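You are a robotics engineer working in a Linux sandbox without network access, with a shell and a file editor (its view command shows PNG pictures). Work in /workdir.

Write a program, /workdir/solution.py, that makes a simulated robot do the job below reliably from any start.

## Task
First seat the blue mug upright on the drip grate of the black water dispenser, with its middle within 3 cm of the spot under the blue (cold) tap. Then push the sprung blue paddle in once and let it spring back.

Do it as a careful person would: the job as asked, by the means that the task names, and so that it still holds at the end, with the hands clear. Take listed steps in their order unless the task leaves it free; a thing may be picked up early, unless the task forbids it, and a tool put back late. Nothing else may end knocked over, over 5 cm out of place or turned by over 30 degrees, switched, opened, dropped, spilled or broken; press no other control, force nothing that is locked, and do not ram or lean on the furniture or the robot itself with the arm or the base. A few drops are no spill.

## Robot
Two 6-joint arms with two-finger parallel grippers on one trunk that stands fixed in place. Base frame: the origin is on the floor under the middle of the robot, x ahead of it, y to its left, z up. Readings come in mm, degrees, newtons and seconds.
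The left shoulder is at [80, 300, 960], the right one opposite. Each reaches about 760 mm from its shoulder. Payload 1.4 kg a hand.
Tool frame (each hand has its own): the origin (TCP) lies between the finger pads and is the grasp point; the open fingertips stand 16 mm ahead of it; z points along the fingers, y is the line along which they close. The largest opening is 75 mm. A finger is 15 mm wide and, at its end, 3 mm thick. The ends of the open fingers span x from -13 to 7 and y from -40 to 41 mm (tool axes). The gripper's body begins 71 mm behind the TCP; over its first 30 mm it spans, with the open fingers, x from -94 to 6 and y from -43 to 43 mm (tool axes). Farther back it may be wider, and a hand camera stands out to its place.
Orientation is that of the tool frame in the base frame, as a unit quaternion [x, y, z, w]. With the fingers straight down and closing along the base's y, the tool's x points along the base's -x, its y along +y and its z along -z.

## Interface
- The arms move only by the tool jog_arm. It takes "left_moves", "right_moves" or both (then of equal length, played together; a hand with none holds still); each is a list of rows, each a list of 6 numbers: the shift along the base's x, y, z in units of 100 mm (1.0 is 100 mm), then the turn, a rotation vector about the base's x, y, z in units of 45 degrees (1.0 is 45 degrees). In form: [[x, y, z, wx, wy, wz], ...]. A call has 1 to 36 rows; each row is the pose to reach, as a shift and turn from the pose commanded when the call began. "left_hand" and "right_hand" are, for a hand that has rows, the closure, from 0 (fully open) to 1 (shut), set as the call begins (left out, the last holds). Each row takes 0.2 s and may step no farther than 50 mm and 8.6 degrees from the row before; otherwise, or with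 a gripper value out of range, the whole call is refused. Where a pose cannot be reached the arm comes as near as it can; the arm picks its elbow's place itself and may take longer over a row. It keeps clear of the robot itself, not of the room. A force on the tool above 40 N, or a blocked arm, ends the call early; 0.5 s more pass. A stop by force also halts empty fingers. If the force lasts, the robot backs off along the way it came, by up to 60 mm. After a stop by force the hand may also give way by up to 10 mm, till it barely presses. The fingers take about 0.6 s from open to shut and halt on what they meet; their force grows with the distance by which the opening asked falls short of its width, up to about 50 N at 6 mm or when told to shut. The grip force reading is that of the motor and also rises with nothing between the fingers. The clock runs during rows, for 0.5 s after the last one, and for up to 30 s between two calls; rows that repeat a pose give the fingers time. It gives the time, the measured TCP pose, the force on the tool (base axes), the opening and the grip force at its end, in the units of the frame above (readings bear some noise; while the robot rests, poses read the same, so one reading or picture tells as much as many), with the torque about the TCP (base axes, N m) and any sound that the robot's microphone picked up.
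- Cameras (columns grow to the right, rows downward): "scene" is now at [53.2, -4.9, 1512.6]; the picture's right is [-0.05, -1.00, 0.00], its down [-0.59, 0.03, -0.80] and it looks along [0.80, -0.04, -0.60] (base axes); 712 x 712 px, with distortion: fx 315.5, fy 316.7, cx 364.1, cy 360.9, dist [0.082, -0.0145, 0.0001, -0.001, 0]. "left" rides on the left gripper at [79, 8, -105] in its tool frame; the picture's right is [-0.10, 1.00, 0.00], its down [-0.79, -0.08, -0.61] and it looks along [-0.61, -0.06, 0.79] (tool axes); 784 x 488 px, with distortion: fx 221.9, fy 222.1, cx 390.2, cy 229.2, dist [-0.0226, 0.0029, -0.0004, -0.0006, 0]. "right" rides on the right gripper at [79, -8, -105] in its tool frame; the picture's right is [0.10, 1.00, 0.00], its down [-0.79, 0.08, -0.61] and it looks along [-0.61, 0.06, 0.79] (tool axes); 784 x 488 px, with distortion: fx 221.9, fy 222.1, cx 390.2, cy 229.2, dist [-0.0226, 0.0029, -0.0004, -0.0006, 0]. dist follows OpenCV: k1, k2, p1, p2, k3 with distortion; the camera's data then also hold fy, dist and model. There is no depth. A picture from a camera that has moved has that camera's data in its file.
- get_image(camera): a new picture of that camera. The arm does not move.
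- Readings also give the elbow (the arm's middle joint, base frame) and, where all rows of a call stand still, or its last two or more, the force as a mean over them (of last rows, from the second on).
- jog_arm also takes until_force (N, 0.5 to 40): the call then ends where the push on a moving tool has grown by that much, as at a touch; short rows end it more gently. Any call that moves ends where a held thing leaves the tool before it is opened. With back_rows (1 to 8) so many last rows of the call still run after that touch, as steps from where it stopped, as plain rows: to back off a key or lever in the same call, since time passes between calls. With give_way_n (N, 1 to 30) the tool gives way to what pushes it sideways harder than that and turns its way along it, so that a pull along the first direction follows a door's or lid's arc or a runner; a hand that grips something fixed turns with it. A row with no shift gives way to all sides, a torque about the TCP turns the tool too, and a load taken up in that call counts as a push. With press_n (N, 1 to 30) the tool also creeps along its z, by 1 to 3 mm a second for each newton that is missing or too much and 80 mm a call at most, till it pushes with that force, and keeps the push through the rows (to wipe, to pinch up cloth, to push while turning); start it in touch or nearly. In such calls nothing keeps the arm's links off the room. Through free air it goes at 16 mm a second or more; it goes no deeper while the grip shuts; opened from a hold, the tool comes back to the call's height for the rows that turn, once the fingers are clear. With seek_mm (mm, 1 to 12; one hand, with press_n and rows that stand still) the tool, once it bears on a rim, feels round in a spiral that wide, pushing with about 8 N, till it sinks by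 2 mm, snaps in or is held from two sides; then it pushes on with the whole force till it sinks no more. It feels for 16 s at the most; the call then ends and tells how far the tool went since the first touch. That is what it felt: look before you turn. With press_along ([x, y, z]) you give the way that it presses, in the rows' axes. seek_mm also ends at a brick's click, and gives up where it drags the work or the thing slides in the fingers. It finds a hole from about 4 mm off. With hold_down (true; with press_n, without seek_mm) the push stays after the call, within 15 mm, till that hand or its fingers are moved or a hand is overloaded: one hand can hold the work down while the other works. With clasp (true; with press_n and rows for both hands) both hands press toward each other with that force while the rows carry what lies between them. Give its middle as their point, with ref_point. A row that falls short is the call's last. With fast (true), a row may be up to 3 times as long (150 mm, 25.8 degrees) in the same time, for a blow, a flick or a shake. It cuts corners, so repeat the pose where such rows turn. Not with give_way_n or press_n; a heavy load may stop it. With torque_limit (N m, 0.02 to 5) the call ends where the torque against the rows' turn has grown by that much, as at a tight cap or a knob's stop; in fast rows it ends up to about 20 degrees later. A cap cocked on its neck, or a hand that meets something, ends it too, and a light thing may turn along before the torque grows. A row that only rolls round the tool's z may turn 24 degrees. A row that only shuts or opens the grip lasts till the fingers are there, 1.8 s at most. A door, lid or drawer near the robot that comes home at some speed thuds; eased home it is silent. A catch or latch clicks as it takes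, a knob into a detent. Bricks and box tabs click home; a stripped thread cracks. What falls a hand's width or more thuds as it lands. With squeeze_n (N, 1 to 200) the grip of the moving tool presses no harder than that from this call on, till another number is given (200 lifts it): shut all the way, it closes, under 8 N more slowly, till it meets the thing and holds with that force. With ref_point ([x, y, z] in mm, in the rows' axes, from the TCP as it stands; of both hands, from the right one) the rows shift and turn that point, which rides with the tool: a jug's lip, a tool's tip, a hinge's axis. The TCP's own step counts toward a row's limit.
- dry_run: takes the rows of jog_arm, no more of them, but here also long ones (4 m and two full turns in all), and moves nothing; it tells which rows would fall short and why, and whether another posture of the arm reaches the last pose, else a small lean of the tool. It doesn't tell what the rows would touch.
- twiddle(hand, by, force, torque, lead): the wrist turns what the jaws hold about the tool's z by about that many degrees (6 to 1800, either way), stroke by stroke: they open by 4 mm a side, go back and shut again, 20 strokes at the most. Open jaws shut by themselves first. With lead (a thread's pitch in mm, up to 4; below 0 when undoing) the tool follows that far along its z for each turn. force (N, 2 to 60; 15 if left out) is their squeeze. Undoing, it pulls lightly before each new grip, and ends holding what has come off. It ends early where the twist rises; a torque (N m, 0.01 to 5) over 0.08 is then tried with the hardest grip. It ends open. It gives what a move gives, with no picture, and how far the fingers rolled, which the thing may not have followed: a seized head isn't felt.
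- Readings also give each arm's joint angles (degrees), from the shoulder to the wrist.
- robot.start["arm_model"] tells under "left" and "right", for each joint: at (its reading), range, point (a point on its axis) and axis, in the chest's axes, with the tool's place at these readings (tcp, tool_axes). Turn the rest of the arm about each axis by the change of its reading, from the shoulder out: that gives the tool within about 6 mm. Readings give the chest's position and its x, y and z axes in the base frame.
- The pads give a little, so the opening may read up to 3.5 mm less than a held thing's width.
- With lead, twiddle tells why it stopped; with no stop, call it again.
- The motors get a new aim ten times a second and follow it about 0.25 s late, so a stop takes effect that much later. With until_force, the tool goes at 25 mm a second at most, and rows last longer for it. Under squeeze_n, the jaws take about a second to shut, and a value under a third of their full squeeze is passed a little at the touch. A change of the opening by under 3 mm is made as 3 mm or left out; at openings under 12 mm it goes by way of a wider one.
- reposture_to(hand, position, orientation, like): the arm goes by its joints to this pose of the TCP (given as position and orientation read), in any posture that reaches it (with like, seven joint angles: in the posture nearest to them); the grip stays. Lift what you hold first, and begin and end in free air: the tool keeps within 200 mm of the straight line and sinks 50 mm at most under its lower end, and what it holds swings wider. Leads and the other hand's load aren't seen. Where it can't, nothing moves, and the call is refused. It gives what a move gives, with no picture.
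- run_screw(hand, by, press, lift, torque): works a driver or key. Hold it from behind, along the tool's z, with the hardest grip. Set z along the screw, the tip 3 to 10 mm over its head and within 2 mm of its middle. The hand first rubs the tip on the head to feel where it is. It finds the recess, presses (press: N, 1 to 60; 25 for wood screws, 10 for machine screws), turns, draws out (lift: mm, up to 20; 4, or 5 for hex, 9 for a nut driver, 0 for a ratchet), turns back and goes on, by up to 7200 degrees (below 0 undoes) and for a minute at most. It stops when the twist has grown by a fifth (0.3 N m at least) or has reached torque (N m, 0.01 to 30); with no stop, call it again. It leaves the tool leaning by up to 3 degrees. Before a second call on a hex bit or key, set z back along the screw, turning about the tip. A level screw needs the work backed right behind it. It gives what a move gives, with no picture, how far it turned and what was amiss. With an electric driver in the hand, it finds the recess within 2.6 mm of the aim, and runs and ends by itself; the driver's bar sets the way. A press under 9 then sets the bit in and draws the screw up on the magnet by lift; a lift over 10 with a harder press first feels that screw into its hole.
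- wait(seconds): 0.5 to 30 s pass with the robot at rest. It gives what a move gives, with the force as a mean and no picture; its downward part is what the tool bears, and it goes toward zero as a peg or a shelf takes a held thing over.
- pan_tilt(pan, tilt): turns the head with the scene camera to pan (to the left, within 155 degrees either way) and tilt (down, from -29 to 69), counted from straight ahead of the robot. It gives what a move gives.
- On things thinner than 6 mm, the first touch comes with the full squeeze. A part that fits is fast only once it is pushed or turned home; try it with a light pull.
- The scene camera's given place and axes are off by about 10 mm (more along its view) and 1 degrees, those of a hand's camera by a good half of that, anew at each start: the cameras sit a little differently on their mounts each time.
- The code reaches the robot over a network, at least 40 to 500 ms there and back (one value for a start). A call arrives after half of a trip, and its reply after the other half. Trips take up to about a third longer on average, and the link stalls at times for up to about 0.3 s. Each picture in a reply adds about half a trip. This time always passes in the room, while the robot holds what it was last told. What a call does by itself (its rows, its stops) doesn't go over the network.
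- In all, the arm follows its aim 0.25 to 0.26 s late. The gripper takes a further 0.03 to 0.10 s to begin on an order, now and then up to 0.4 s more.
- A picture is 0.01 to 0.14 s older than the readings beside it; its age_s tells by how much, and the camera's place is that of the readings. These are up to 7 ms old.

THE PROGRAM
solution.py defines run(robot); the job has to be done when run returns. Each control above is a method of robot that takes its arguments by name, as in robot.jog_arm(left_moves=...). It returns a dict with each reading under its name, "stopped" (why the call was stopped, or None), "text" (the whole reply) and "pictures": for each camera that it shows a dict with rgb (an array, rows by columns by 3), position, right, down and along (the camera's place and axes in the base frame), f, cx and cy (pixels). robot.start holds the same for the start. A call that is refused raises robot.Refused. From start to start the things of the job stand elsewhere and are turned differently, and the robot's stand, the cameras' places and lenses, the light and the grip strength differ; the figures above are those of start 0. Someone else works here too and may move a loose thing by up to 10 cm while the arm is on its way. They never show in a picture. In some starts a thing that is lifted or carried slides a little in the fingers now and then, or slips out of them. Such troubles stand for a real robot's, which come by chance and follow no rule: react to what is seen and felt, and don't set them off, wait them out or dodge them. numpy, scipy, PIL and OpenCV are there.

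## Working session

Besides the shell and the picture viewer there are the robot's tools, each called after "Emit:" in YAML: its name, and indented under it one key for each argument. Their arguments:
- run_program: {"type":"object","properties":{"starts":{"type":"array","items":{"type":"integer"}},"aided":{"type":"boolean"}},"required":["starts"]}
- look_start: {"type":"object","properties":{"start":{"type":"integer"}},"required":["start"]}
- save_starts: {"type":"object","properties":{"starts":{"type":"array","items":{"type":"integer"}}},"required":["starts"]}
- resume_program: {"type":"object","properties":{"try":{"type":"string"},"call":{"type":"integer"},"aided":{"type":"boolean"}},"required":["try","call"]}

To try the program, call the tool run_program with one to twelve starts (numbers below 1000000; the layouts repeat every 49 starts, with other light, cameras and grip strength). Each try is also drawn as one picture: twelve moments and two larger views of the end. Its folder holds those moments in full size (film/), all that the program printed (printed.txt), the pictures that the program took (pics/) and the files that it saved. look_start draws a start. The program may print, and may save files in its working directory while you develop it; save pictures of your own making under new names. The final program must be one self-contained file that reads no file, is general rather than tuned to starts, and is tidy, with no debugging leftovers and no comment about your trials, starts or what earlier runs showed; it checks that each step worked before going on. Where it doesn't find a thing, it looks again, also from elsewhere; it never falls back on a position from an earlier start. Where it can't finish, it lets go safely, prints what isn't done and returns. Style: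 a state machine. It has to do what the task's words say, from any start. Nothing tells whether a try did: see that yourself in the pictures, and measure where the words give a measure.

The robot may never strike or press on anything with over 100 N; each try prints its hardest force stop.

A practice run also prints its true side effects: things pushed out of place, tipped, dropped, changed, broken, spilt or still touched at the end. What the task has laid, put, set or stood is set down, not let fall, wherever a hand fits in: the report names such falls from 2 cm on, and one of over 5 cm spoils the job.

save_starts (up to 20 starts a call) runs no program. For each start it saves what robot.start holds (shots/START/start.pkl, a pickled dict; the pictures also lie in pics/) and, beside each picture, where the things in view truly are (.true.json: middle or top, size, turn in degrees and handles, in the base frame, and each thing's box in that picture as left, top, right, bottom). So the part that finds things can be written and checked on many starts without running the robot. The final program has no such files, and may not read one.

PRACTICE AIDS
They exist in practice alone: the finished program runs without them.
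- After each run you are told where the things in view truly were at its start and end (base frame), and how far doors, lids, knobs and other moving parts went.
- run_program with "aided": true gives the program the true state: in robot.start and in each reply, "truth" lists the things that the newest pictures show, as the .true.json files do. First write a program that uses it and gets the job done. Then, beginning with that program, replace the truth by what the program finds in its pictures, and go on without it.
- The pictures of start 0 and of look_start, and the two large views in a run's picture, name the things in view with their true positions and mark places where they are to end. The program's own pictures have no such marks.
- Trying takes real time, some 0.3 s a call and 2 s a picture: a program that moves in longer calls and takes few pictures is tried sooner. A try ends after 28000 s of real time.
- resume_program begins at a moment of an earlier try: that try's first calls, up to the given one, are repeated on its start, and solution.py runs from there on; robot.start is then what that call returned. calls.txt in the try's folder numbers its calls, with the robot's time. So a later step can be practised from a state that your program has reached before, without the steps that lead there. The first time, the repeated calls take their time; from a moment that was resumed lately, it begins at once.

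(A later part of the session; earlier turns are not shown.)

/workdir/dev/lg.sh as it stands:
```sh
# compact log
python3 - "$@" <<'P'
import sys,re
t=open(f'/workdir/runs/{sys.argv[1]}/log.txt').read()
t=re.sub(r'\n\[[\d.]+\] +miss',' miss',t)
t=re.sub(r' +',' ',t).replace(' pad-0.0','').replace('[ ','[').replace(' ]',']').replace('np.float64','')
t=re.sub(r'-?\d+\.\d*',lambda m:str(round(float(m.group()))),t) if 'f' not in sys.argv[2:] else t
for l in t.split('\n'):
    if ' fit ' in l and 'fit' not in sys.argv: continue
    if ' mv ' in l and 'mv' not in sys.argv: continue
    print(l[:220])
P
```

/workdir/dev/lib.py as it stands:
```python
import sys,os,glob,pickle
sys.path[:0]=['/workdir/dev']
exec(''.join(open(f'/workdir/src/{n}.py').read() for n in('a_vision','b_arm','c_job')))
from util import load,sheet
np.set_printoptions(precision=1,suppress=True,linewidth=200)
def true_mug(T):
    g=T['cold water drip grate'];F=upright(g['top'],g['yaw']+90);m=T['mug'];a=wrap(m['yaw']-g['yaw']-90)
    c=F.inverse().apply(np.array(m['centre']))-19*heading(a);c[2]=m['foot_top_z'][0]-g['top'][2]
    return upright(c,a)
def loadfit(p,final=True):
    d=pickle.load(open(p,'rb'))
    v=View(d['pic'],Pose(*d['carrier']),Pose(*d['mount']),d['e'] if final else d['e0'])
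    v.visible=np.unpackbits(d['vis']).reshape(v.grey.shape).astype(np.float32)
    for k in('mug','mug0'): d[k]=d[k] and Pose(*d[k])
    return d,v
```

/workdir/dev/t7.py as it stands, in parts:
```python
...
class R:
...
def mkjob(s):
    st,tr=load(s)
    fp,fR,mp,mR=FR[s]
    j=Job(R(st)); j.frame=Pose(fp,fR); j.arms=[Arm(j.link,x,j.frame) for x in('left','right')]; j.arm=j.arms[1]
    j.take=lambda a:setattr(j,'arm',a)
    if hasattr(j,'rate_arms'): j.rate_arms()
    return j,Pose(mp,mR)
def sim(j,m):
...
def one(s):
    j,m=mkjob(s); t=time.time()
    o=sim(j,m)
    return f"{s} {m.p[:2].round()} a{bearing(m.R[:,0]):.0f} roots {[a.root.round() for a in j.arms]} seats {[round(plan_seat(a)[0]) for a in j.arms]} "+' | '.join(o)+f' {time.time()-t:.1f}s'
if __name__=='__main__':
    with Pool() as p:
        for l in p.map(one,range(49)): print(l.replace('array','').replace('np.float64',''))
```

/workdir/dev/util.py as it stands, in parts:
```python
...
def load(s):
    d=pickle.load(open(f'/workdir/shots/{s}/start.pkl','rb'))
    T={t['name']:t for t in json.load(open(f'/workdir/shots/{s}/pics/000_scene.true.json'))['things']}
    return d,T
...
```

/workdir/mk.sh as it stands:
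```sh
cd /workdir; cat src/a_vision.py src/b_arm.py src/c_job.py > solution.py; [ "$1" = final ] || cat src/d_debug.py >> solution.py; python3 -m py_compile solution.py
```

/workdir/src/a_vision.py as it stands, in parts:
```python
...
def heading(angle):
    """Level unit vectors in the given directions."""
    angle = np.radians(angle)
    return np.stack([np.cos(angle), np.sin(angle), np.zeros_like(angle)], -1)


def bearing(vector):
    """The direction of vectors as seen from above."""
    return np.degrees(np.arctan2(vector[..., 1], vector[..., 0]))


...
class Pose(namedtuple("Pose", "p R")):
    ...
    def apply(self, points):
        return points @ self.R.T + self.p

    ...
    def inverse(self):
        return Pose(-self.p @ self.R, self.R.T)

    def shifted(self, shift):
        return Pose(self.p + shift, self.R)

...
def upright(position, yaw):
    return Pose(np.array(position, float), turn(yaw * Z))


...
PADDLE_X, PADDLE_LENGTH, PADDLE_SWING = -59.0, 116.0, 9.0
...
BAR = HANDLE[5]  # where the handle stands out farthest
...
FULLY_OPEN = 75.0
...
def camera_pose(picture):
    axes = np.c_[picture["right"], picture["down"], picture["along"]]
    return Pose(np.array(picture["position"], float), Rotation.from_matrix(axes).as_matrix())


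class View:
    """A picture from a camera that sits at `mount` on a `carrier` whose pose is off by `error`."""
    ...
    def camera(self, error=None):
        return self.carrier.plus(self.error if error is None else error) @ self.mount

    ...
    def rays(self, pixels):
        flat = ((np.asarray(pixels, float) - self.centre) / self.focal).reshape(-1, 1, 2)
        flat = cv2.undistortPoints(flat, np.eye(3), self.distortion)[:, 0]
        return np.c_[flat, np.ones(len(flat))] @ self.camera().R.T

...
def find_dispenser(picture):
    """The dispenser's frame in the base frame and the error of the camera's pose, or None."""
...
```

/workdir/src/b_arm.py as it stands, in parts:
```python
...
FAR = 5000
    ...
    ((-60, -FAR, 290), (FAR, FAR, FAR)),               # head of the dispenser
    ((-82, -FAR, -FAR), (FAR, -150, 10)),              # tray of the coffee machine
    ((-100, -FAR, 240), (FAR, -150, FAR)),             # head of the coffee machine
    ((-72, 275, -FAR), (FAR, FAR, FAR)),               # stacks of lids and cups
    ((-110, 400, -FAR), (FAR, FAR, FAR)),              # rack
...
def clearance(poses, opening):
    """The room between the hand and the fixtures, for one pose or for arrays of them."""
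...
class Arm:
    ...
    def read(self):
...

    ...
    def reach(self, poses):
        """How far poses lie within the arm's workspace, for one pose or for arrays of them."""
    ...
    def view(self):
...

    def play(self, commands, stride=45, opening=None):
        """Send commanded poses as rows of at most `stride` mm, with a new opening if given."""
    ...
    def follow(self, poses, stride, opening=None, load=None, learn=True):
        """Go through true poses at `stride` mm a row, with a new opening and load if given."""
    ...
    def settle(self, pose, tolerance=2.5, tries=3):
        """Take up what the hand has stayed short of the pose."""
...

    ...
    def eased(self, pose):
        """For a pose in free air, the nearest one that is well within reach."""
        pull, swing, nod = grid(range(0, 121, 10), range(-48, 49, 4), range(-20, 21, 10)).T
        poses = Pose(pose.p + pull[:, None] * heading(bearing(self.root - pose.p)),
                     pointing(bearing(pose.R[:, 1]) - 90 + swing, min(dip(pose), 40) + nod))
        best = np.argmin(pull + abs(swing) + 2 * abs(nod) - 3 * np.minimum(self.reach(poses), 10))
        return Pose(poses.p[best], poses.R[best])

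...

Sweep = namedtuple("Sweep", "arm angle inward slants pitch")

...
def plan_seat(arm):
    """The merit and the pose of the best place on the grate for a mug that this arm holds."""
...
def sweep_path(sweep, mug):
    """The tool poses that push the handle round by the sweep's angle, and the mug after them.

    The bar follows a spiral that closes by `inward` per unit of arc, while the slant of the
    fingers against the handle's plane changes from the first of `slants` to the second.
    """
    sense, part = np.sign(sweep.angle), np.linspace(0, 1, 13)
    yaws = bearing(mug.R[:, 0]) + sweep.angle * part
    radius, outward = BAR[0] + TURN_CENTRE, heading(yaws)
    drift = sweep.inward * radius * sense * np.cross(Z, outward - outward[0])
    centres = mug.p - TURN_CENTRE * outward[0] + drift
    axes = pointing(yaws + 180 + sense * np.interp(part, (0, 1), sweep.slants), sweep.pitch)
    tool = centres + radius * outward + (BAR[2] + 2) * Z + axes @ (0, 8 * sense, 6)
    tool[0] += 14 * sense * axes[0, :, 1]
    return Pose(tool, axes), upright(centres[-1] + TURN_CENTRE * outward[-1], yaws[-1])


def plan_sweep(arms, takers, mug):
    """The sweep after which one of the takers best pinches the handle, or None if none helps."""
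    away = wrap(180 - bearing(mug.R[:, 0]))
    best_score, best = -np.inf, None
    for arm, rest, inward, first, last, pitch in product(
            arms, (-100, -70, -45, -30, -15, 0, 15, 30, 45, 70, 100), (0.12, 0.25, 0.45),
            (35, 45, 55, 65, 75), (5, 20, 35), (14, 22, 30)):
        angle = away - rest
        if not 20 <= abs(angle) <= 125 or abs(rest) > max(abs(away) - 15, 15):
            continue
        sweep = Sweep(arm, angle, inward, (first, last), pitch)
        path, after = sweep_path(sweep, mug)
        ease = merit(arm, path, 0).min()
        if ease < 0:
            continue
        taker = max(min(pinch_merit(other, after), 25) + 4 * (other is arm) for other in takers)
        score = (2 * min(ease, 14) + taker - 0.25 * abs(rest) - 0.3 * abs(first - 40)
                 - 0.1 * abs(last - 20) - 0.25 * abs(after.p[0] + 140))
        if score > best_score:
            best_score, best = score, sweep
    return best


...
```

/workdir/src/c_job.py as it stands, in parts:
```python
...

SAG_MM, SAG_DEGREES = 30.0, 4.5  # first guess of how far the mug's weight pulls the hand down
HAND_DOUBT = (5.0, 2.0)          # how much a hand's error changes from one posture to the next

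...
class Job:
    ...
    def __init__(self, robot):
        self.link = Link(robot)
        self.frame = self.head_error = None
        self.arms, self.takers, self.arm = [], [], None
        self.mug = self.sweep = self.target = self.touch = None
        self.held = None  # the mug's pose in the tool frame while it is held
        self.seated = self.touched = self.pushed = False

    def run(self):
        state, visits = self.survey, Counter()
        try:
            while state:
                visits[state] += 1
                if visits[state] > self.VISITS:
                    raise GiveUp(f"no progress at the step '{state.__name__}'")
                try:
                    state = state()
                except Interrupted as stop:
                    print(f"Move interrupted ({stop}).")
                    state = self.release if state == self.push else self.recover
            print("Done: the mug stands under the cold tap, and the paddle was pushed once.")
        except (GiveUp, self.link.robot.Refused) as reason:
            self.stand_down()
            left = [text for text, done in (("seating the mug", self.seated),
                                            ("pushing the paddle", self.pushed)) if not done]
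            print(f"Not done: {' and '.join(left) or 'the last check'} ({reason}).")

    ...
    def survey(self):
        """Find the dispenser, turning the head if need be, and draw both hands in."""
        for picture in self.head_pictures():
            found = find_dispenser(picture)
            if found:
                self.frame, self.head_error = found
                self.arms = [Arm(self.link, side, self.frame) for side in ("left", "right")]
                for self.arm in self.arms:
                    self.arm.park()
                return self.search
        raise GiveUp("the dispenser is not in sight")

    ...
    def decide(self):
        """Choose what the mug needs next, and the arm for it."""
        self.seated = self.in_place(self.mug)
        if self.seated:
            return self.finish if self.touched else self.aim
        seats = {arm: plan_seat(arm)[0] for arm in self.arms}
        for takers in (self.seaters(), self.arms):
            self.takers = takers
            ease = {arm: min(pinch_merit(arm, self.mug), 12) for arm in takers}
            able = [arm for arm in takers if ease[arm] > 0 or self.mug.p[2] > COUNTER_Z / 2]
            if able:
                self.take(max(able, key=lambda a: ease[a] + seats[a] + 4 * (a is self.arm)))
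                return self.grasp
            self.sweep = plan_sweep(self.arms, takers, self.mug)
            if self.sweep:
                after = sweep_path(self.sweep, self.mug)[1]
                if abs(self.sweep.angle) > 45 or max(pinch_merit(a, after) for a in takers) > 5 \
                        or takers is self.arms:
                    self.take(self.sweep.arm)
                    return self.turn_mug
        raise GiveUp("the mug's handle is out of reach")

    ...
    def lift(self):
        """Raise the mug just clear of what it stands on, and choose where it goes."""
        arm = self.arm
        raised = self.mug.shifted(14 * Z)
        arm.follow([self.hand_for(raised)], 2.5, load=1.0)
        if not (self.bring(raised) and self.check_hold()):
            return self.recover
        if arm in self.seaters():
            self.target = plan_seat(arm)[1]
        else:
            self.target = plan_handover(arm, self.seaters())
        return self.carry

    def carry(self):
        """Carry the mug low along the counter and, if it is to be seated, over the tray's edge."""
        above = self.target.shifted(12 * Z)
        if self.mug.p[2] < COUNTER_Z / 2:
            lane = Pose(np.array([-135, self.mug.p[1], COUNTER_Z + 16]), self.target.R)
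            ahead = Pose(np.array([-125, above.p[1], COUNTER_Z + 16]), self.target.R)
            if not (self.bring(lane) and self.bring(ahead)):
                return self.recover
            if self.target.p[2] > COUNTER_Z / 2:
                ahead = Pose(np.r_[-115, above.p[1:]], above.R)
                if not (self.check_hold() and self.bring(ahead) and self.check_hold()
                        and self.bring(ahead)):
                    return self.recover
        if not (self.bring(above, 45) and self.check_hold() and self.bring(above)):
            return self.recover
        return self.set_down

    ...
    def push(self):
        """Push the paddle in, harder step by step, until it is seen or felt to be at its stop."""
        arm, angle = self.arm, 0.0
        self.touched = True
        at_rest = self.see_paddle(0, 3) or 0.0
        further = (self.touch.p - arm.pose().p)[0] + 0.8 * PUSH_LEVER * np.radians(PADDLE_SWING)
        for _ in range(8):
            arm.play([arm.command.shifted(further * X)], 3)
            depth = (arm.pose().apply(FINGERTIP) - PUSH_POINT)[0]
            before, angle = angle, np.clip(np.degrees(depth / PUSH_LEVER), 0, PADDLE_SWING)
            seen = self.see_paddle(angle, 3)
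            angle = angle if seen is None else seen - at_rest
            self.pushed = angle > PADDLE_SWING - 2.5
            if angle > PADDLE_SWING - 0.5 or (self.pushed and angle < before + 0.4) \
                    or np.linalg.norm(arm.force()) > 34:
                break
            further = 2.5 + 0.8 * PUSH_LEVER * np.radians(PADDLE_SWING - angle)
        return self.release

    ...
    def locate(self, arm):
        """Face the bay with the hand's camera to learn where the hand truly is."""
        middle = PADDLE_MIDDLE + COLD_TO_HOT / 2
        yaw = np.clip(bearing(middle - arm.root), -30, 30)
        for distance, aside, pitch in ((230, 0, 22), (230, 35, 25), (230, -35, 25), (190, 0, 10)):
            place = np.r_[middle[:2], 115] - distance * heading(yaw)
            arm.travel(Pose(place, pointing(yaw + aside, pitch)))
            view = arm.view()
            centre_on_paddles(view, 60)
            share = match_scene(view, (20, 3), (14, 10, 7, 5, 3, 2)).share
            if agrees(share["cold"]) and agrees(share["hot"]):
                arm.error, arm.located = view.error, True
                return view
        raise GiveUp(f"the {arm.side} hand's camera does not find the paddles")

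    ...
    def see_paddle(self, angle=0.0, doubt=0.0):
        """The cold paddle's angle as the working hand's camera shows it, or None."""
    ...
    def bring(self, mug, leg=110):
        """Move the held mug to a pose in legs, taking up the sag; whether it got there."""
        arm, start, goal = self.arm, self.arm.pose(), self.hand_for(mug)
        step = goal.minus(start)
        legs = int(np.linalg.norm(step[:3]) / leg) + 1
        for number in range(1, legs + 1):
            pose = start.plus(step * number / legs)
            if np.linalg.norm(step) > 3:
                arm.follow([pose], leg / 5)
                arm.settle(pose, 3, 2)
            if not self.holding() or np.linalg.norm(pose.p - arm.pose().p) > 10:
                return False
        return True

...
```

View /workdir/shots/19/pics/000_scene.png

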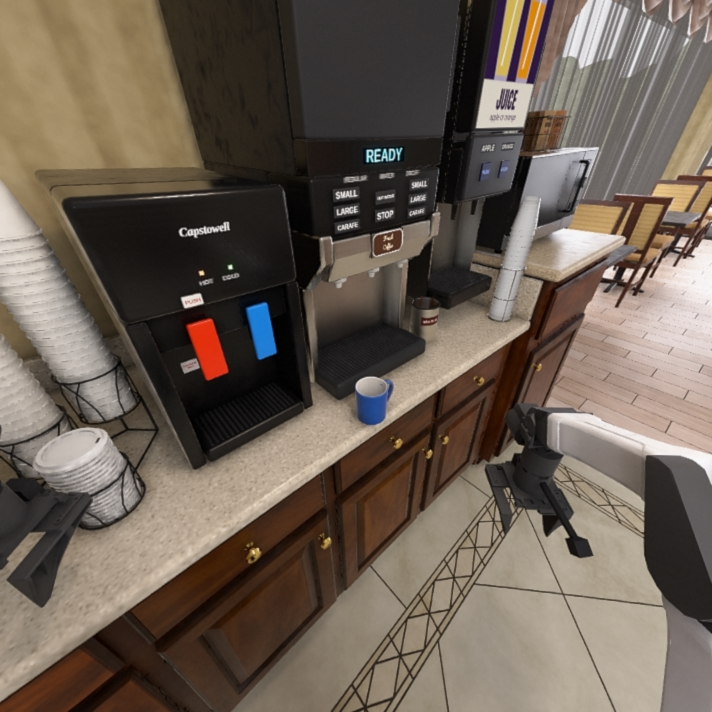

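View /workdir/shots/24/pics/000_scene.png

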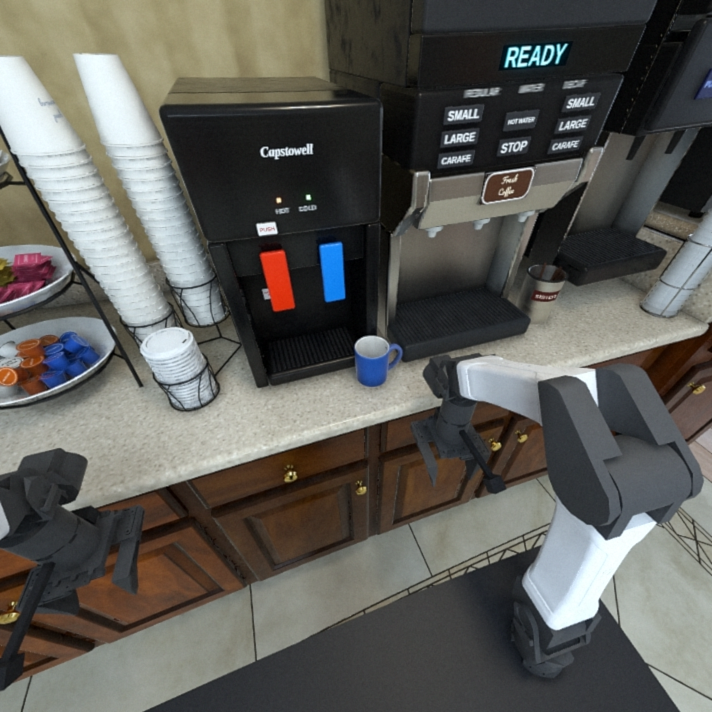

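```bash
cd /workdir && ls runs | tail -22 | tr '\n' ' '; for r in $(ls runs | tail -14); do [ -f runs/$r/log.txt ] && { echo == $r; sh dev/lg.sh $r f | grep -A4 "STATE turn_mug" | grep -v "^--" | cut -c1-190; }; done
```

```text
007_start13 007_start16 007_start47 008_start47 009_start47 010_start47 011_start0 011_start12 011_start39 011_start4 012_start22 012_start6 013_start0 013_start12 014_start47 015_start13 015_start16 015_start40 015_start47 016_start17 016_start24 016_start5 == 011_start39
[12.6] STATE turn_mug right ((-89.62060442818319), 0.45, (35, 20), 30) | true [-184. -172.3] z-40 a-90 tilt0
[15.6] see True [-184.9 -174.2 -40.] a-91 lean0.0 e [1.6 -5. -0.1 1.1 1.1 0.2] | true [-184. -172.3] z-40 a-90 tilt0
[19.2] see True [-184.7 -169.6 -40.] a-91 lean0.0 e [1.3 -3.6 -1.4 0.8 1.8 0.4] | true [-184. -172.3] z-40 a-90 tilt0
[32.0] see True [-166.2 -92.2 -40.] a-163 lean0.0 e [6.3 -14.6 -4.1 -3. 2.7 0.5] | true [-163.5 -93.] z-40 a-163 tilt0
[32.0] STATE decide right | true [-163.5 -93.] z-40 a-163 tilt0
== 011_start4
[12.0] STATE turn_mug right ((-91.70139304275489), 0.12, (75, 20), 30) | true [-98.2 101.5] z-40 a-90 tilt0
[14.2] see True [-99.3 100.2 -40.] a-91 lean0.0 e [13.6 8.5 -7.5 1. 5.1 0.2] | true [-98.2 101.5] z-40 a-90 tilt0
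[18.7] see True [-103.3 105.5 -40.] a-12 lean0.0 e [8.4 9.1 -7.3 1. 4.8 0.6] | true [-98.2 101.5] z-40 a-90 tilt0
[18.7] STATE look_again right | true [-98.2 101.5] z-40 a-90 tilt0
[21.7] see True [-100.5 97.7 -40.] a-93 lean0.0 e [11.1 7.9 -7.8 0.8 4.8 -0.4] | true [-98.2 101.5] z-40 a-90 tilt0
[21.7] STATE turn_mug right ((-87.11715111268143), 0.12, (45, 20), 30) | true [-98.2 101.5] z-40 a-90 tilt0
[25.6] see True [-100.7 97.9 -40.] a-91 lean0.0 e [7.9 7.9 -4.7 1.6 5.4 -0.5] | true [-98.2 101.5] z-40 a-90 tilt0
[29.1] see True [-97. 104.9 -40.] a-91 lean0.0 e [10.7 7.4 -6.2 2. 5.1 -1.5] | true [-98.2 101.5] z-40 a-90 tilt0
[42.0] see True [-99.9 146.1 -40.] a-165 lean0.0 e [18. -0.5 -4.8 -1.4 3.1 -0.9] | true [-96.9 146.3] z-40 a-164 tilt0
[42.0] STATE decide right | true [-96.9 146.3] z-40 a-164 tilt0
== 012_start22
[15.2] STATE turn_mug right ((-75.5740023299769), 0.12, (65, 20), 30) | true [-103. 20.] z-40 a-90 tilt0
[18.3] see True [-102.9 18.6 -40.] a-92 lean0.0 e [-1.6 9.4 -3.8 1.6 3.5 -0.7] | true [-103. 20.] z-40 a-90 tilt0
[24.5] see True [-100.3 21.9 -40.] a-91 lean0.0 e [-1. 8.9 -6.5 2.1 4.4 -1.6] | true [-103. 20.] z-40 a-90 tilt0
[37.5] see True [-108.3 54.5 -40.] a-155 lean0.0 e [0.8 3.6 -4.1 1.3 1. -0.7] | true [-107.8 56.] z-40 a-155 tilt0
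[37.5] STATE decide right | true [-107.8 56.] z-40 a-155 tilt0
== 012_start6
[13.9] STATE turn_mug right ((-88.67799759160994), 0.25, (35, 20), 30) | true [-153.9 -61.7] z-40 a-90 tilt0
[16.8] see True [-153.7 -63.2 -40.] a-92 lean0.0 e [1.6 -8.4 -1.9 -0.8 -1.2 -1.] | true [-153.9 -61.7] z-40 a-90 tilt0
[21.7] see True [-152.6 -57.4 -40.] a-90 lean0.0 e [3.5 -8.2 -1.1 -1. -0.9 -1.4] | true [-153.9 -61.7] z-40 a-90 tilt0
[34.9] see True [-148.5 1.8 -40.] a167 lean0.0 e [3.5 -7.2 -0.3 -0. -1. -0.8] | true [-148.4 0.6] z-40 a167 tilt0
[34.9] STATE decide right | true [-148.4 0.6] z-40 a167 tilt0
== 013_start0
[12.5] STATE turn_mug left ((-88.37880294869944), 0.45, (55, 20), 14) | true [-169.1 104.2] z-40 a-90 tilt0
[15.2] see True [-169.2 103.9 -40.] a-91 lean0.0 e [11. 15.3 -22.6 1.3 1.5 -0.4] | true [-169.1 104.2] z-40 a-90 tilt0
[18.5] see True [-168.7 105.5 -40.] a-91 lean0.0 e [9.4 14. -24.3 0.9 1.8 -0.4] | true [-169.1 104.2] z-40 a-90 tilt0
[28.7] see True [-162.8 181.3 -40.] a-166 lean0.0 e [7.9 9.9 -32.7 -0.9 3. -0.2] | true [-150.3 181.4] z-40 a-161 tilt0
[28.7] STATE decide left | true [-150.3 181.4] z-40 a-161 tilt0
== 013_start12
[14.3] STATE turn_mug right ((-90.47591262905007), 0.12, (75, 20), 30) | true [-130.4 -359.3] z-40 a-90 tilt0
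[18.6] see True [-127.2 -360.4 -40.] a-91 lean0.0 e [6.1 5.9 9.4 -1.6 0.1 -0.5] | true [-130.4 -359.3] z-40 a-90 tilt0
[22.2] see True [-127.8 -360.4 -40.] a-91 lean0.0 e [5. 2.8 9.3 -1.7 0. -0.9] | true [-130.4 -359.3] z-40 a-90 tilt0
[33.2] see True [-128.3 -317.5 -40.] a-164 lean0.0 e [3.4 1.7 13.9 -2. -1.5 0.2] | true [-131.1 -317.] z-40 a-164 tilt0
[33.2] STATE decide right | true [-131.1 -317.] z-40 a-164 tilt0
== 014_start47
[13.1] STATE turn_mug right ((-88.64323632163325), 0.25, (35, 20), 30) | true [-142.7 -56.1] z-40 a-90 tilt0
[15.6] see True [-142.6 -55.4 -40.] a-92 lean0.0 e [-1.5 -0.2 -7.3 -0.9 1.9 1.2] | true [-142.7 -56.1] z-40 a-90 tilt0
[19.0] see True [-141.8 -46.9 -40.] a-91 lean0.0 e [-0. 1.5 -8.3 -1.1 2.2 1.] | true [-142.7 -56.1] z-40 a-90 tilt0
[29.2] see True [-134.3 -3.5 -40.] a-168 lean0.0 e [4.9 -13.7 -5.5 -4.4 2.2 1.6] | true [-133.8 -5.7] z-40 a-168 tilt0
[29.2] STATE decide right | true [-133.8 -5.7] z-40 a-168 tilt0
== 015_start13
[12.9] STATE turn_mug right ((-89.17171713212593), 0.45, (35, 20), 30) | true [-172.8 -94.5] z-40 a-90 tilt0
[15.4] see True [-171.4 -97.3 -40.] a-91 lean0.0 e [7.2 -3.5 0.5 2.1 -1.3 -0.9] | true [-172.8 -94.5] z-40 a-90 tilt0
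[19.0] see True [-171.9 -93.6 -40.] a-91 lean0.0 e [6. -3.1 1.7 1.9 -1.2 -1.2] | true [-172.8 -94.5] z-40 a-90 tilt0
[29.3] see True [-157.2 -22.3 -40.] a176 lean0.0 e [7.9 1.9 -5.6 4.2 -1.8 -1.2] | true [-157.1 -21.1] z-40 a175 tilt0
[29.3] STATE decide right | true [-157.1 -21.1] z-40 a175 tilt0
== 015_start16
[12.8] STATE turn_mug right ((-89.03251418373884), 0.12, (45, 20), 30) | true [-118. -36.] z-40 a-90 tilt0
[15.3] see True [-116.8 -36.8 -40.] a-92 lean0.0 e [9.5 16. -1.6 -1.9 1.8 -1.] | true [-118. -36.] z-40 a-90 tilt0
[18.8] see True [-113.8 -30.7 -40.] a-91 lean0.0 e [11.9 17.7 -2.8 -1.6 1.4 -1.6] | true [-118. -36.] z-40 a-90 tilt0
[29.1] see True [-119.1 -2.1 -40.] a-172 lean0.0 e [10.9 8.3 4.8 -2.8 -1.5 -0.1] | true [-119.2 -1.4] z-40 a-172 tilt0
[29.1] STATE decide right | true [-119.2 -1.4] z-40 a-172 tilt0
== 015_start40
[12.3] STATE turn_mug right ((-89.01568163455414), 0.25, (35, 20), 30) | true [-152. 62.] z-40 a-90 tilt0
[14.4] see True [-121.6 123.1 -40.] a-86 lean0.0 e [4.4 -1.1 -3.6 -0.7 -1.7 0.3] | true [-122.7 122.9] z-40 a-85 tilt0
[14.4] STATE look_again right | true [-122.7 122.9] z-40 a-85 tilt0
[17.0] see True [-112.9 139.5 -40.] a-84 lean0.0 e [4.4 -2. -4.5 -0.6 -2.2 0.4] | true [-114.3 140.9] z-40 a-83 tilt0
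[17.0] STATE decide right | true [-114.3 140.9] z-40 a-83 tilt0
[17.0] STATE turn_mug right ((-80.64202929507934), 0.12, (35, 20), 30) | true [-114.3 140.9] z-40 a-83 tilt0
[20.9] see True [-113.5 137. -40.] a-84 lean0.0 e [4.5 -3.8 -4.5 -0.9 -2.1 0.5] | true [-114.3 140.9] z-40 a-83 tilt0 pad0.7
[24.5] see True [-110.1 143.5 -40.] a-84 lean0.0 e [9.8 -2.7 -6.1 -0.3 -1.8 -0.4] | true [-114.3 140.9] z-40 a-83 tilt0
[34.5] see True [-121.6 175.6 -40.] a-163 lean0.0 e [6.7 -2.2 -8.5 -2. -0.7 0.4] | true [-120.8 175.6] z-40 a-163 tilt0
[34.5] STATE decide right | true [-120.8 175.6] z-40 a-163 tilt0
== 015_start47
[13.1] STATE turn_mug right ((-88.62300990454753), 0.25, (35, 20), 30) | true [-142.7 -56.1] z-40 a-90 tilt0
[15.6] see True [-142.6 -55.6 -40.] a-92 lean0.0 e [-1.7 -0.2 -7.2 -0.9 1.9 1.2] | true [-142.7 -56.1] z-40 a-90 tilt0
[19.3] see True [-142. -48.7 -40.] a-91 lean0.0 e [-0.5 0.1 -7.7 -1.4 2. 0.9] | true [-142.7 -56.1] z-40 a-90 tilt0
[29.4] see True [-133.9 -3.2 -40.] a-167 lean0.0 e [4.3 -12.6 -5.9 -4.6 2. 1.4] | true [-133.9 -4.4] z-40 a-167 tilt0
[29.4] STATE decide right | true [-133.9 -4.4] z-40 a-167 tilt0
== 016_start17
[13.0] STATE turn_mug right ((-89.16858003660496), 0.25, (35, 20), 30) | true [-149.3 52.8] z-40 a-90 tilt0
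[16.0] see True [-149.1 54. -40.] a-91 lean0.0 e [0.2 2. -14. 0.4 -0.3 -0.1] | true [-149.3 52.8] z-40 a-90 tilt0
[18.9] see True [-146.4 59. -40.] a-90 lean0.0 e [4.8 2.8 -14.1 -0.5 -0.3 0.4] | true [-149.3 52.8] z-40 a-90 tilt0
[29.6] see True [-143.3 104.6 -40.] a-180 lean0.0 e [4.6 1.7 -24.2 1. -0.5 -0.5] | true [-144.2 102.9] z-40 a-179 tilt0
[29.6] STATE decide right | true [-144.2 102.9] z-40 a-179 tilt0
== 016_start24
== 016_start5
[12.7] STATE turn_mug right ((-88.96385560843271), 0.45, (35, 20), 30) | true [-171.3 69.1] z-40 a-90 tilt0
[15.4] see True [-170.4 63. -40.] a-91 lean0.0 e [24.3 -4.8 -22.9 -1.2 1.8 -1.5] | true [-171.3 69.1] z-40 a-90 tilt0
[18.2] see True [-171. 68.4 -40.] a-91 lean0.0 e [25. -3. -22.8 -1.2 1.7 -1.7] | true [-171.3 69.1] z-40 a-90 tilt0
[28.6] see True [-157.9 140.9 -40.] a-179 lean0.0 e [27.8 -5. -17.4 -1.6 -0.8 -0.7] | true [-157.5 140.6] z-40 a-178 tilt0
[28.6] STATE decide right | true [-157.5 140.6] z-40 a-178 tilt0
```

```bash
cd /workdir/dev && cat > t9.py <<'E'
from lib import *
import json
seen={}
for s in (24,7,19,38):
    st,tr=load(s)
    tr=tr if isinstance(tr,list) else list(tr.values())
    T={t['name']:t for t in tr}
    g=T['cold water drip grate'];F=upright(g['top'],g['yaw']+90)
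    for t in tr:
        if t['name'] in seen: continue
        seen[t['name']]=1
        c=t.get('centre',t.get('top'))
        print(t['name'],F.inverse().apply(np.array(c)) if c else None,{k:v for k,v in t.items() if k not in('name','centre','top','box')})
E
python3 t9.py | cut -c1-260
python3 - <<'E'
import cv2
im=cv2.imread('/workdir/shots/24/pics/000_scene.png')
cv2.imwrite('/workdir/dev/o.png',cv2.resize((255*(im[250:420,230:590]/255)**.6).astype('uint8'),None,fx=3.5,fy=3.5,interpolation=cv2.INTER_CUBIC))
E
```

```text
mug [-98.5 -84.3   7. ] {'size': [116.0, 78.0, 95.0], 'yaw': -89.0, 'tilt': 0, 'foot_top_z': [933.0, 1028.0], 'handles': [[579.0, -292.0, 988.0]]}
cold water drip grate [0. 0. 0.] {'size': [90.0, 100.0], 'yaw': -89.0}
cold water paddle [-54.   -0.1 223. ] {'handles': [[615.0, -153.0, 1158.0]], 'moves': 'turns', 'axis': [0.02, -1.0, 0.0], 'pivot': [622.0, -153.0, 1255.0], 'now': -0.0, 'shut_open': [0.0, 9.0]}
cup lid [-18.2 334.4  78. ] {'size': [92.0, 92.0, 12.0], 'yaw': 172.0, 'tilt': 0, 'foot_top_z': [1045.0, 1057.0]}
coffee drawer [   1.4 -271.3 -206. ] {'handles': [[493.0, -317.0, 771.0]], 'moves': 'slides', 'axis': [-0.99, 0.1, 0.0], 'now': 0.0, 'shut_open': [0.0, 360.0]}
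```

View /workdir/dev/o.png

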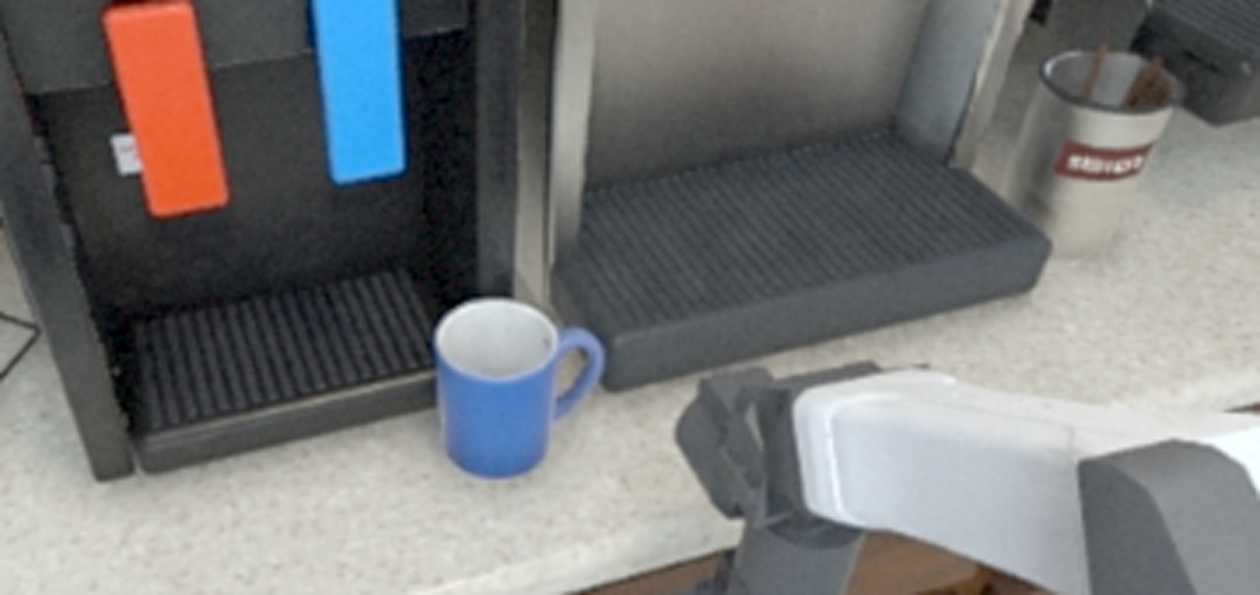

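```bash
cd /workdir/dev && cat > t9.py <<'E'
from lib import *
st,tr=load(24); pic=st['pictures']['scene']
f,e=find_dispenser(pic); v=View(pic,f.inverse()@camera_pose(pic),error=e); c=v.camera().p
px=lambda u,w:(u/3.5+230-.36,w/3.5+250-.36)
def onz(p,z): r=v.rays([px(*p)])[0]; return c+r*(z-c[2])/r[2]
def onx(p,x): r=v.rays([px(*p)])[0]; return c+r*(x-c[0])/r[0]
for n,b,t in (('L',(625,389),(625,336)),('R',(1030,293),(1045,243)),('pot',(1085,254),(1120,112)),('wall',(115,479),(5,150))):
    p=onz(b,-40); print(n,p,onx(t,p[0]))
print(onz((553,268),12),onz((600,330),12))
E
python3 t9.py
```

```text
L [ -76.6 -173.5  -40. ] [ -76.6 -168.7   12. ]
R [ -79.4 -518.5  -40. ] [ -79.4 -512.6    9.2]
pot [ -51.4 -592.1  -40. ] [ -51.4 -563.8   93.3]
wall [-44.8 188.8 -40. ] [-44.8 189.3 212.2]
[  13.4 -150.3   12. ] [ -64.9 -154.8   12. ]
```

```bash
cd /workdir && grep -h "!!" runs/*/log.txt | sed 's/^\[[0-9.]*\] *//' | cut -c1-150 | sed 's/[0-9]\+/N/g' | sort | uniq -c | sort -rn | head -20
python3 - <<'E'
import re
p='/workdir/src/b_arm.py'; s=open(p).read()
def rep(a,b):
    global s
    assert s.count(a)==1,a
    s=s.replace(a,b)
rep("""    ((-72, 275, -FAR), (FAR, FAR, FAR)), ""","""    ((-60, -FAR, -FAR), (FAR, -540, FAR)),             # pot of stirrers
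    ((-72, 275, -FAR), (FAR, FAR, FAR)), """)
rep("((-82, -FAR, -FAR), (FAR, -150, 10)),  ","((-80, -FAR, -FAR), (FAR, -155, 11)),  ")
rep('''        """For a pose in free air, the nearest one that is well within reach."""''','''        """For a pose in free air, the nearest one that is well within reach and has room."""''')
rep("""        best = np.argmin(pull + abs(swing) + 2 * abs(nod) - 3 * np.minimum(self.reach(poses), 10))
""","""        ease = np.minimum(self.reach(poses), 10) + np.minimum(clearance(poses, FULLY_OPEN), 10)
        best = np.argmin(pull + abs(swing) + 2 * abs(nod) - 3 * ease)
""")
rep('''"arm angle inward slants pitch"''','''"arm angle inward height slants pitch"''')
rep("(BAR[2] + 2) * Z","sweep.height * Z")
rep("""    for arm, rest, inward, first, last, pitch in product(
            arms, (-100, -70, -45, -30, -15, 0, 15, 30, 45, 70, 100), (0.12, 0.25, 0.45),
            (35, 45, 55, 65, 75), (5, 20, 35), (14, 22, 30)):""","""    for arm, rest, (inward, height), first, last, pitch in product(
            arms, (-100, -70, -45, -30, -15, 0, 15, 30, 45, 70, 100),
            ((0.12, 56), (0.25, 56), (0.45, 56), (0.12, 68)),
            (35, 50, 65, 78, 90), (5, 20, 35), (14, 22, 30)):""")
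rep("Sweep(arm, angle, inward, (first, last), pitch)","Sweep(arm, angle, inward, height, (first, last), pitch)")
rep("        if ease < 0:\n","        if ease < -10:\n")
rep("""        score = (2 * min(ease, 14) + taker - 0.25 * abs(rest) - 0.3 * abs(first - 40)
                 - 0.1 * abs(last - 20) - 0.25 * abs(after.p[0] + 140))""","""        score = (2 * min(ease, 14) + 4 * min(ease, 0) + taker - 0.25 * abs(after.p[0] + 140)
                 - 0.25 * abs(rest) - 0.3 * abs(first - 40) - 0.1 * abs(last - 20) - height)""")
open(p,'w').write(s)

p='/workdir/src/c_job.py'; s=open(p).read()
rep("""        self.arms, self.takers, self.arm = [], [], None
""","""        self.arms, self.takers, self.arm = [], [], None
        self.seats = {}   # for each arm, the merit and the pose of its best place on the grate
""")
rep("""                for self.arm in self.arms:
""","""                self.seats = {arm: plan_seat(arm) for arm in self.arms}
                for self.arm in self.arms:
""")
rep("""        seats = {arm: plan_seat(arm)[0] for arm in self.arms}
        for takers""","""        for takers""")
rep("ease[a] + seats[a] + 4","ease[a] + self.seats[a][0] + 4")
rep("self.target = plan_seat(arm)[1]","self.target = plan_seat(arm)[1]")
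rep("""        seats = {arm: plan_seat(arm)[0] for arm in self.arms}
        return [arm for arm in self.arms if seats[arm] >= min(5, max(seats.values()) - 2)]""","""        best = max(rating for rating, _ in self.seats.values())
        return [arm for arm in self.arms if self.seats[arm][0] >= min(5, best - 2)]""")
rep("""                arm.error, arm.located = view.error, True
""","""                arm.error, arm.located = view.error, True
                self.seats[arm] = plan_seat(arm)
""")
rep("COUNTER_Z + 16]), self.target.R)\n            ahead","COUNTER_Z + 16]), self.mug.R)\n            ahead")
rep("""SAG_MM, SAG_DEGREES = 30.0, 4.5  # first guess of how far the mug's weight pulls the hand down
HAND_DOUBT = (5.0, 2.0)          #""","""HAND_DOUBT = (5.0, 2.0)  #""")
open(p,'w').write(s)
p='/workdir/dev/t7.py'; s=open(p).read()
rep("if hasattr(j,'rate_arms'): j.rate_arms()","j.seats={a:plan_seat(a) for a in j.arms}")
rep("range(49)","[int(x) for x in sys.argv[1:]] or range(49)")
rep(" roots {[a.root.round() for a in j.arms]}","")
open(p,'w').write(s)
E
python3 dev/t7.py | cut -c1-150
```

```text
      7 !! None ['heard: thud']
      4 !! None ["left hand out of reach, approached as far as the arm can: row N (row N: the arm can't take that pose from this posture; short by N.N mm and 
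      3 !! None ['stops so far: N, the hardest at N N']
      1 !! stopped in row N (right hand): the force on the tool passed its limit at N N (the readings are from after the stop); the commanded pose is now the
      1 !! stopped in row N (left hand): the force on the tool passed its limit at N N (the readings are from after the stop); the commanded pose is now the 
      1 !! None ["left hand out of reach, approached as far as the arm can: row N (row N: the arm can't take that pose from this posture; short by N.N mm and
0 [-169.  103.] a-91 seats [5, 4] sw l -89 (0.45, 56, (65, 20), 14) e32 | grasp l m38 [-150.  169.] a0 1.2s
1 [-150. -134.] a-90 seats [9, -8] sw r -90 (0.45, 56, (35, 20), 30) e14 | grasp l m38 [-131.  -67.] a0 1.4s
2 [-140. -207.] a-89 seats [2, -87] sw r -91 (0.25, 56, (35, 5), 30) e14 | grasp l m38 [-141. -159.] a0 1.3s
3 [-134.   67.] a-90 seats [11, 12] sw r -75 (0.25, 56, (35, 20), 30) e14 | grasp r m38 [-139.  108.] a15 1.5s
4 [-97. 100.] a-88 seats [1, 16] sw r -92 (0.12, 56, (90, 20), 30) e16 | grasp r m38 [-111.  136.] a0 1.4s
5 [-171.   67.] a-90 seats [14, 16] sw r -90 (0.45, 56, (35, 20), 30) e15 | grasp r m38 [-152.  134.] a0 1.5s
6 [-152.  -62.] a-91 seats [0, -17] sw r -89 (0.25, 56, (35, 20), 30) e14 | grasp l m38 [-152.  -14.] a0 1.2s
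7 [-152. -387.] a-89 seats [-7, 16] sw r -91 (0.45, 56, (78, 20), 14) e26 | grasp r m38 [-134. -320.] a0 1.2s
8 [-138. -367.] a-89 seats [16, 16] sw r -91 (0.25, 56, (35, 20), 30) e14 | grasp r m38 [-138. -319.] a0 1.4s
9 [-177.  -54.] a-91 seats [6, -46] sw r -89 (0.45, 56, (35, 5), 30) e18 | grasp l m38 [-158.   12.] a0 1.2s
10 [-160.  -91.] a-90 seats [5, 16] sw r -90 (0.45, 56, (35, 20), 30) e14 | grasp r m38 [-142.  -24.] a0 1.4s
11 [-167. -296.] a-90 seats [16, -21] sw r -90 (0.45, 56, (35, 20), 30) e15 | grasp l m38 [-149. -229.] a0 1.4s
12 [-127. -362.] a-89 seats [16, -57] sw r -91 (0.12, 56, (65, 20), 30) e13 | grasp l m38 [-140. -327.] a0 1.5s
13 [-171.  -97.] a-90 seats [14, 16] sw r -90 (0.45, 56, (35, 20), 30) e16 | grasp r m38 [-152.  -31.] a0 1.3s
14 [-124.  165.] a-89 seats [14, 16] sw l -91 (0.12, 56, (65, 20), 30) e17 | grasp l m38 [-137.  200.] a0 1.4s
15 [-177.   91.] a-91 seats [16, 7] sw l -89 (0.45, 56, (50, 20), 22) e20 | grasp l m38 [-158.  157.] a0 1.5s
16 [-116.  -38.] a-90 seats [16, 16] sw r -90 (0.12, 56, (35, 20), 30) e14 | grasp r m38 [-129.   -3.] a0 1.4s
17 [-149.   53.] a-90 seats [16, 16] sw r -90 (0.25, 56, (35, 20), 30) e14 | grasp r m38 [-149.  101.] a0 1.4s
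18 [-145. -125.] a-90 seats [6, 16] sw r -90 (0.25, 56, (35, 20), 30) e14 | grasp r m38 [-145.  -77.] a0 1.4s
19 [-179. -188.] a-88 seats [14, -43] sw r -107 (0.45, 56, (90, 20), 14) e21 | grasp l m31 [-149. -115.] a-15 1.3s
20 [-180. -325.] a-90 seats [8, -75] sw r -105 (0.45, 56, (35, 20), 30) e18 | grasp l m38 [-149. -253.] a-15 1.4s
21 [-177.  -60.] a-90 seats [2, 16] sw r -90 (0.45, 56, (35, 20), 30) e17 | grasp r m38 [-158.    6.] a0 1.2s
22 [-102.   19.] a-89 seats [16, 9] sw r -76 (0.12, 56, (65, 20), 30) e13 | grasp l m38 [-117.   48.] a15 1.5s
23 [-100.   91.] a-89 seats [13, 16] sw r -91 (0.12, 56, (78, 20), 30) e15 | grasp r m38 [-113.  127.] a0 1.5s
24 [-97. -66.] a-91 seats [0, 16] sw r -89 (0.12, 68, (35, 20), 22) e3 | grasp r m38 [-110.  -31.] a0 1.3s
25 [-156. -299.] a-89 seats [-4, -145] sw r -91 (0.45, 56, (65, 20), 14) e15 | grasp l m21 [-137. -232.] a0 1.3s
26 [-124.  137.] a-89 seats [6, 14] sw r -61 (0.12, 56, (50, 20), 30) e14 | grasp r m38 [-140.  159.] a30 1.5s
27 [-126. -209.] a-90 seats [10, 14] sw r -90 (0.12, 56, (78, 20), 30) e16 | grasp r m38 [-138. -173.] a0 1.4s
28 [-123.  -93.] a-89 seats [2, 16] sw r -91 (0.12, 56, (78, 20), 30) e12 | grasp r m38 [-136.  -58.] a0 1.3s
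29 [-181.   54.] a-91 seats [-7, 16] sw r -89 (0.45, 56, (35, 20), 30) e19 | grasp r m38 [-162.  120.] a0 1.3s
30 [-130.  -32.] a-90 seats [-6, 14] sw r -90 (0.12, 56, (35, 20), 30) e14 | grasp r m38 [-143.    3.] a0 1.3s
31 [-132. -154.] a-89 seats [6, 16] sw r -91 (0.12, 56, (35, 20), 30) e13 | grasp r m38 [-145. -118.] a0 1.5s
32 [-157. -165.] a-90 seats [0, -11] sw r -90 (0.45, 56, (35, 20), 30) e14 | grasp l m38 [-138.  -98.] a0 1.4s
33 [-170. -187.] a-90 seats [16, 8] sw r -90 (0.45, 56, (35, 20), 30) e15 | grasp l m38 [-151. -120.] a0 1.5s
34 [-125.   51.] a-89 seats [0, 16] sw r -91 (0.12, 56, (35, 20), 30) e14 | grasp r m38 [-138.   86.] a0 1.4s
35 [-99.  41.] a-89 seats [4, 16] sw r -91 (0.12, 56, (78, 5), 30) e14 | grasp r m38 [-112.   77.] a0 1.3s
36 [-172.   -7.] a-90 seats [14, 9] sw r -90 (0.45, 56, (35, 5), 30) e16 | grasp l m38 [-153.   59.] a0 1.4s
37 [-122.   61.] a-89 seats [-4, 16] sw r -91 (0.12, 56, (35, 20), 30) e14 | grasp r m38 [-135.   97.] a0 1.4s
38 [-179.  196.] a-91 seats [2, 16] sw r -74 (0.25, 56, (50, 5), 14) e20 | grasp r m29 [-184.  236.] a15 1.3s
39 [-184. -173.] a-90 seats [14, 16] sw r -90 (0.45, 56, (35, 20), 30) e21 | grasp r m38 [-166. -107.] a0 1.3s
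40 [-151.   60.] a-90 seats [16, 16] sw r -90 (0.25, 56, (35, 20), 30) e14 | grasp r m38 [-152.  108.] a0 1.4s
41 [-126.  159.] a-89 seats [-15, 5] sw r -76 (0.12, 56, (78, 20), 30) e15 | grasp r m38 [-141.  188.] a15 1.4s
42 [-112.   92.] a-89 seats [13, 1] sw l -91 (0.12, 56, (78, 20), 30) e18 | grasp l m38 [-125.  128.] a0 1.3s
43 [-138. -223.] a-89 seats [3, 1] sw r -91 (0.25, 56, (35, 20), 30) e14 | grasp r m38 [-138. -175.] a0 1.4s
44 [-184.  -85.] a-90 seats [9, 16] sw r -90 (0.45, 56, (35, 20), 30) e21 | grasp r m38 [-165.  -18.] a0 1.3s
45 [-156.    2.] a-90 seats [4, 13] sw r -90 (0.45, 56, (35, 5), 30) e14 | grasp r m38 [-137.   68.] a0 1.2s
46 [-147.  127.] a-90 seats [0, 16] sw r -75 (0.45, 56, (35, 5), 30) e14 | grasp r m38 [-139.  186.] a15 1.4s
47 [-142.  -56.] a-91 seats [16, 16] sw r -89 (0.25, 56, (35, 20), 30) e14 | grasp r m38 [-142.   -8.] a0 1.3s
48 [-130.   17.] a-89 seats [13, 9] sw r -91 (0.12, 56, (35, 5), 30) e14 | grasp l m38 [-143.   53.] a0 1.4s
```

```bash
cd /workdir && python3 - <<'E'
p='/workdir/src/b_arm.py'; s=open(p).read()
def rep(a,b):
    global s
    assert s.count(a)==1,a
    s=s.replace(a,b)
rep("- 0.25 * abs(after.p[0] + 140)\n","- 0.01 * (after.p[0] + 140) ** 2\n")
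open(p,'w').write(s)
p='/workdir/src/c_job.py'; s=open(p).read()
rep("""                    state = self.release if state == self.push else self.recover
""","""                    state = self.recover
""")
rep("""            arm.play([arm.command.shifted(further * X)], 3)
""","""            try:
                arm.play([arm.command.shifted(further * X)], 3)
            except Interrupted as stop:
                self.pushed = self.pushed or "force" in str(stop) or \\
                    (self.see_paddle(PADDLE_SWING, 4) or 0.0) - at_rest > PADDLE_SWING - 2.5
                break
""")
rep("""            if np.linalg.norm(step) > 3:
                arm.follow([pose], leg / 5)
                arm.settle(pose, 3, 2)""","""            if np.linalg.norm(step) > 4:
                arm.follow([pose], leg / 5)
                arm.settle(pose, 4.5, 2)""")
open(p,'w').write(s)
E
cat > dev/t8.py <<'E'
from t7 import *
def one(s):
    j,m=mkjob(s); rng=np.random.default_rng(s); out=[]
    n=0
    while n<5:
        d=rng.uniform(50,100)*heading(rng.uniform(0,360)); p=m.p+d
        if not -186<p[0]<(-95 if p[1]>-75 else -122) or p[1]>230: continue
        n+=1; a=bearing(m.R[:,0])+rng.uniform(-25,25)
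        o=sim(j,upright(p,a))
        if len(o)!=2 or 'GIVE' in o[-1] or 'HAND' in o[-1] or ' e-' in o[0]: out.append(f"{s} {p[:2].round()} a{a:.0f} "+' | '.join(o))
    return out
with Pool() as p:
    for l in sum(p.map(one,range(49)),[]): print(l.replace('np.float64',''))
E
cd dev && python3 t8.py | cut -c1-220
```

```text
0 [-179.  184.] a-114 grasp r m10 [-179.  184.] a66
6 [-102.  -68.] a-74 sw r -106 (0.12, 68, (90, 20), 22) e-0 | grasp l m38 [-122.  -31.] a0
7 [-126. -474.] a-91 sw r -89 (0.12, 56, (90, 20), 14) e-9 | grasp r m38 [-138. -439.] a0
11 [-131. -257.] a-67 sw r -113 (0.12, 68, (50, 20), 22) e-0 | grasp l m38 [-153. -219.] a0
13 [-178.   -7.] a-112 grasp r m2 [-178.   -7.] a68
19 [-122. -221.] a-67 GIVEUP
19 [-175. -242.] a-90 sw r -120 (0.45, 56, (90, 20), 14) e-5 | grasp l m38 [-132. -169.] a-30
19 [-155. -241.] a-87 GIVEUP
19 [-124. -262.] a-92 GIVEUP
19 [-152. -237.] a-88 GIVEUP
20 [-129. -307.] a-75 sw r -120 (0.12, 56, (90, 20), 30) e-0 | grasp l m38 [-145. -264.] a-15
25 [-138. -252.] a-65 sw r -115 (0.25, 56, (90, 20), 22) e-8 | grasp l m38 [-151. -197.] a0
25 [-149. -360.] a-69 sw r -111 (0.45, 56, (90, 20), 22) e3 | grasp r m38 [-142. -279.] a0 HANDOVER
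28 [-178. -146.] a-113 grasp r m7 [-178. -146.] a67
32 [-129. -232.] a-67 sw r -113 (0.12, 68, (65, 20), 22) e0 | grasp r m38 [-152. -194.] a0 HANDOVER
43 [-125. -145.] a-77 sw r -103 (0.12, 68, (35, 20), 22) e-0 | grasp r m38 [-143. -108.] a0
```

```bash
cd /workdir && sh mk.sh && echo ok
```

```text
ok
```

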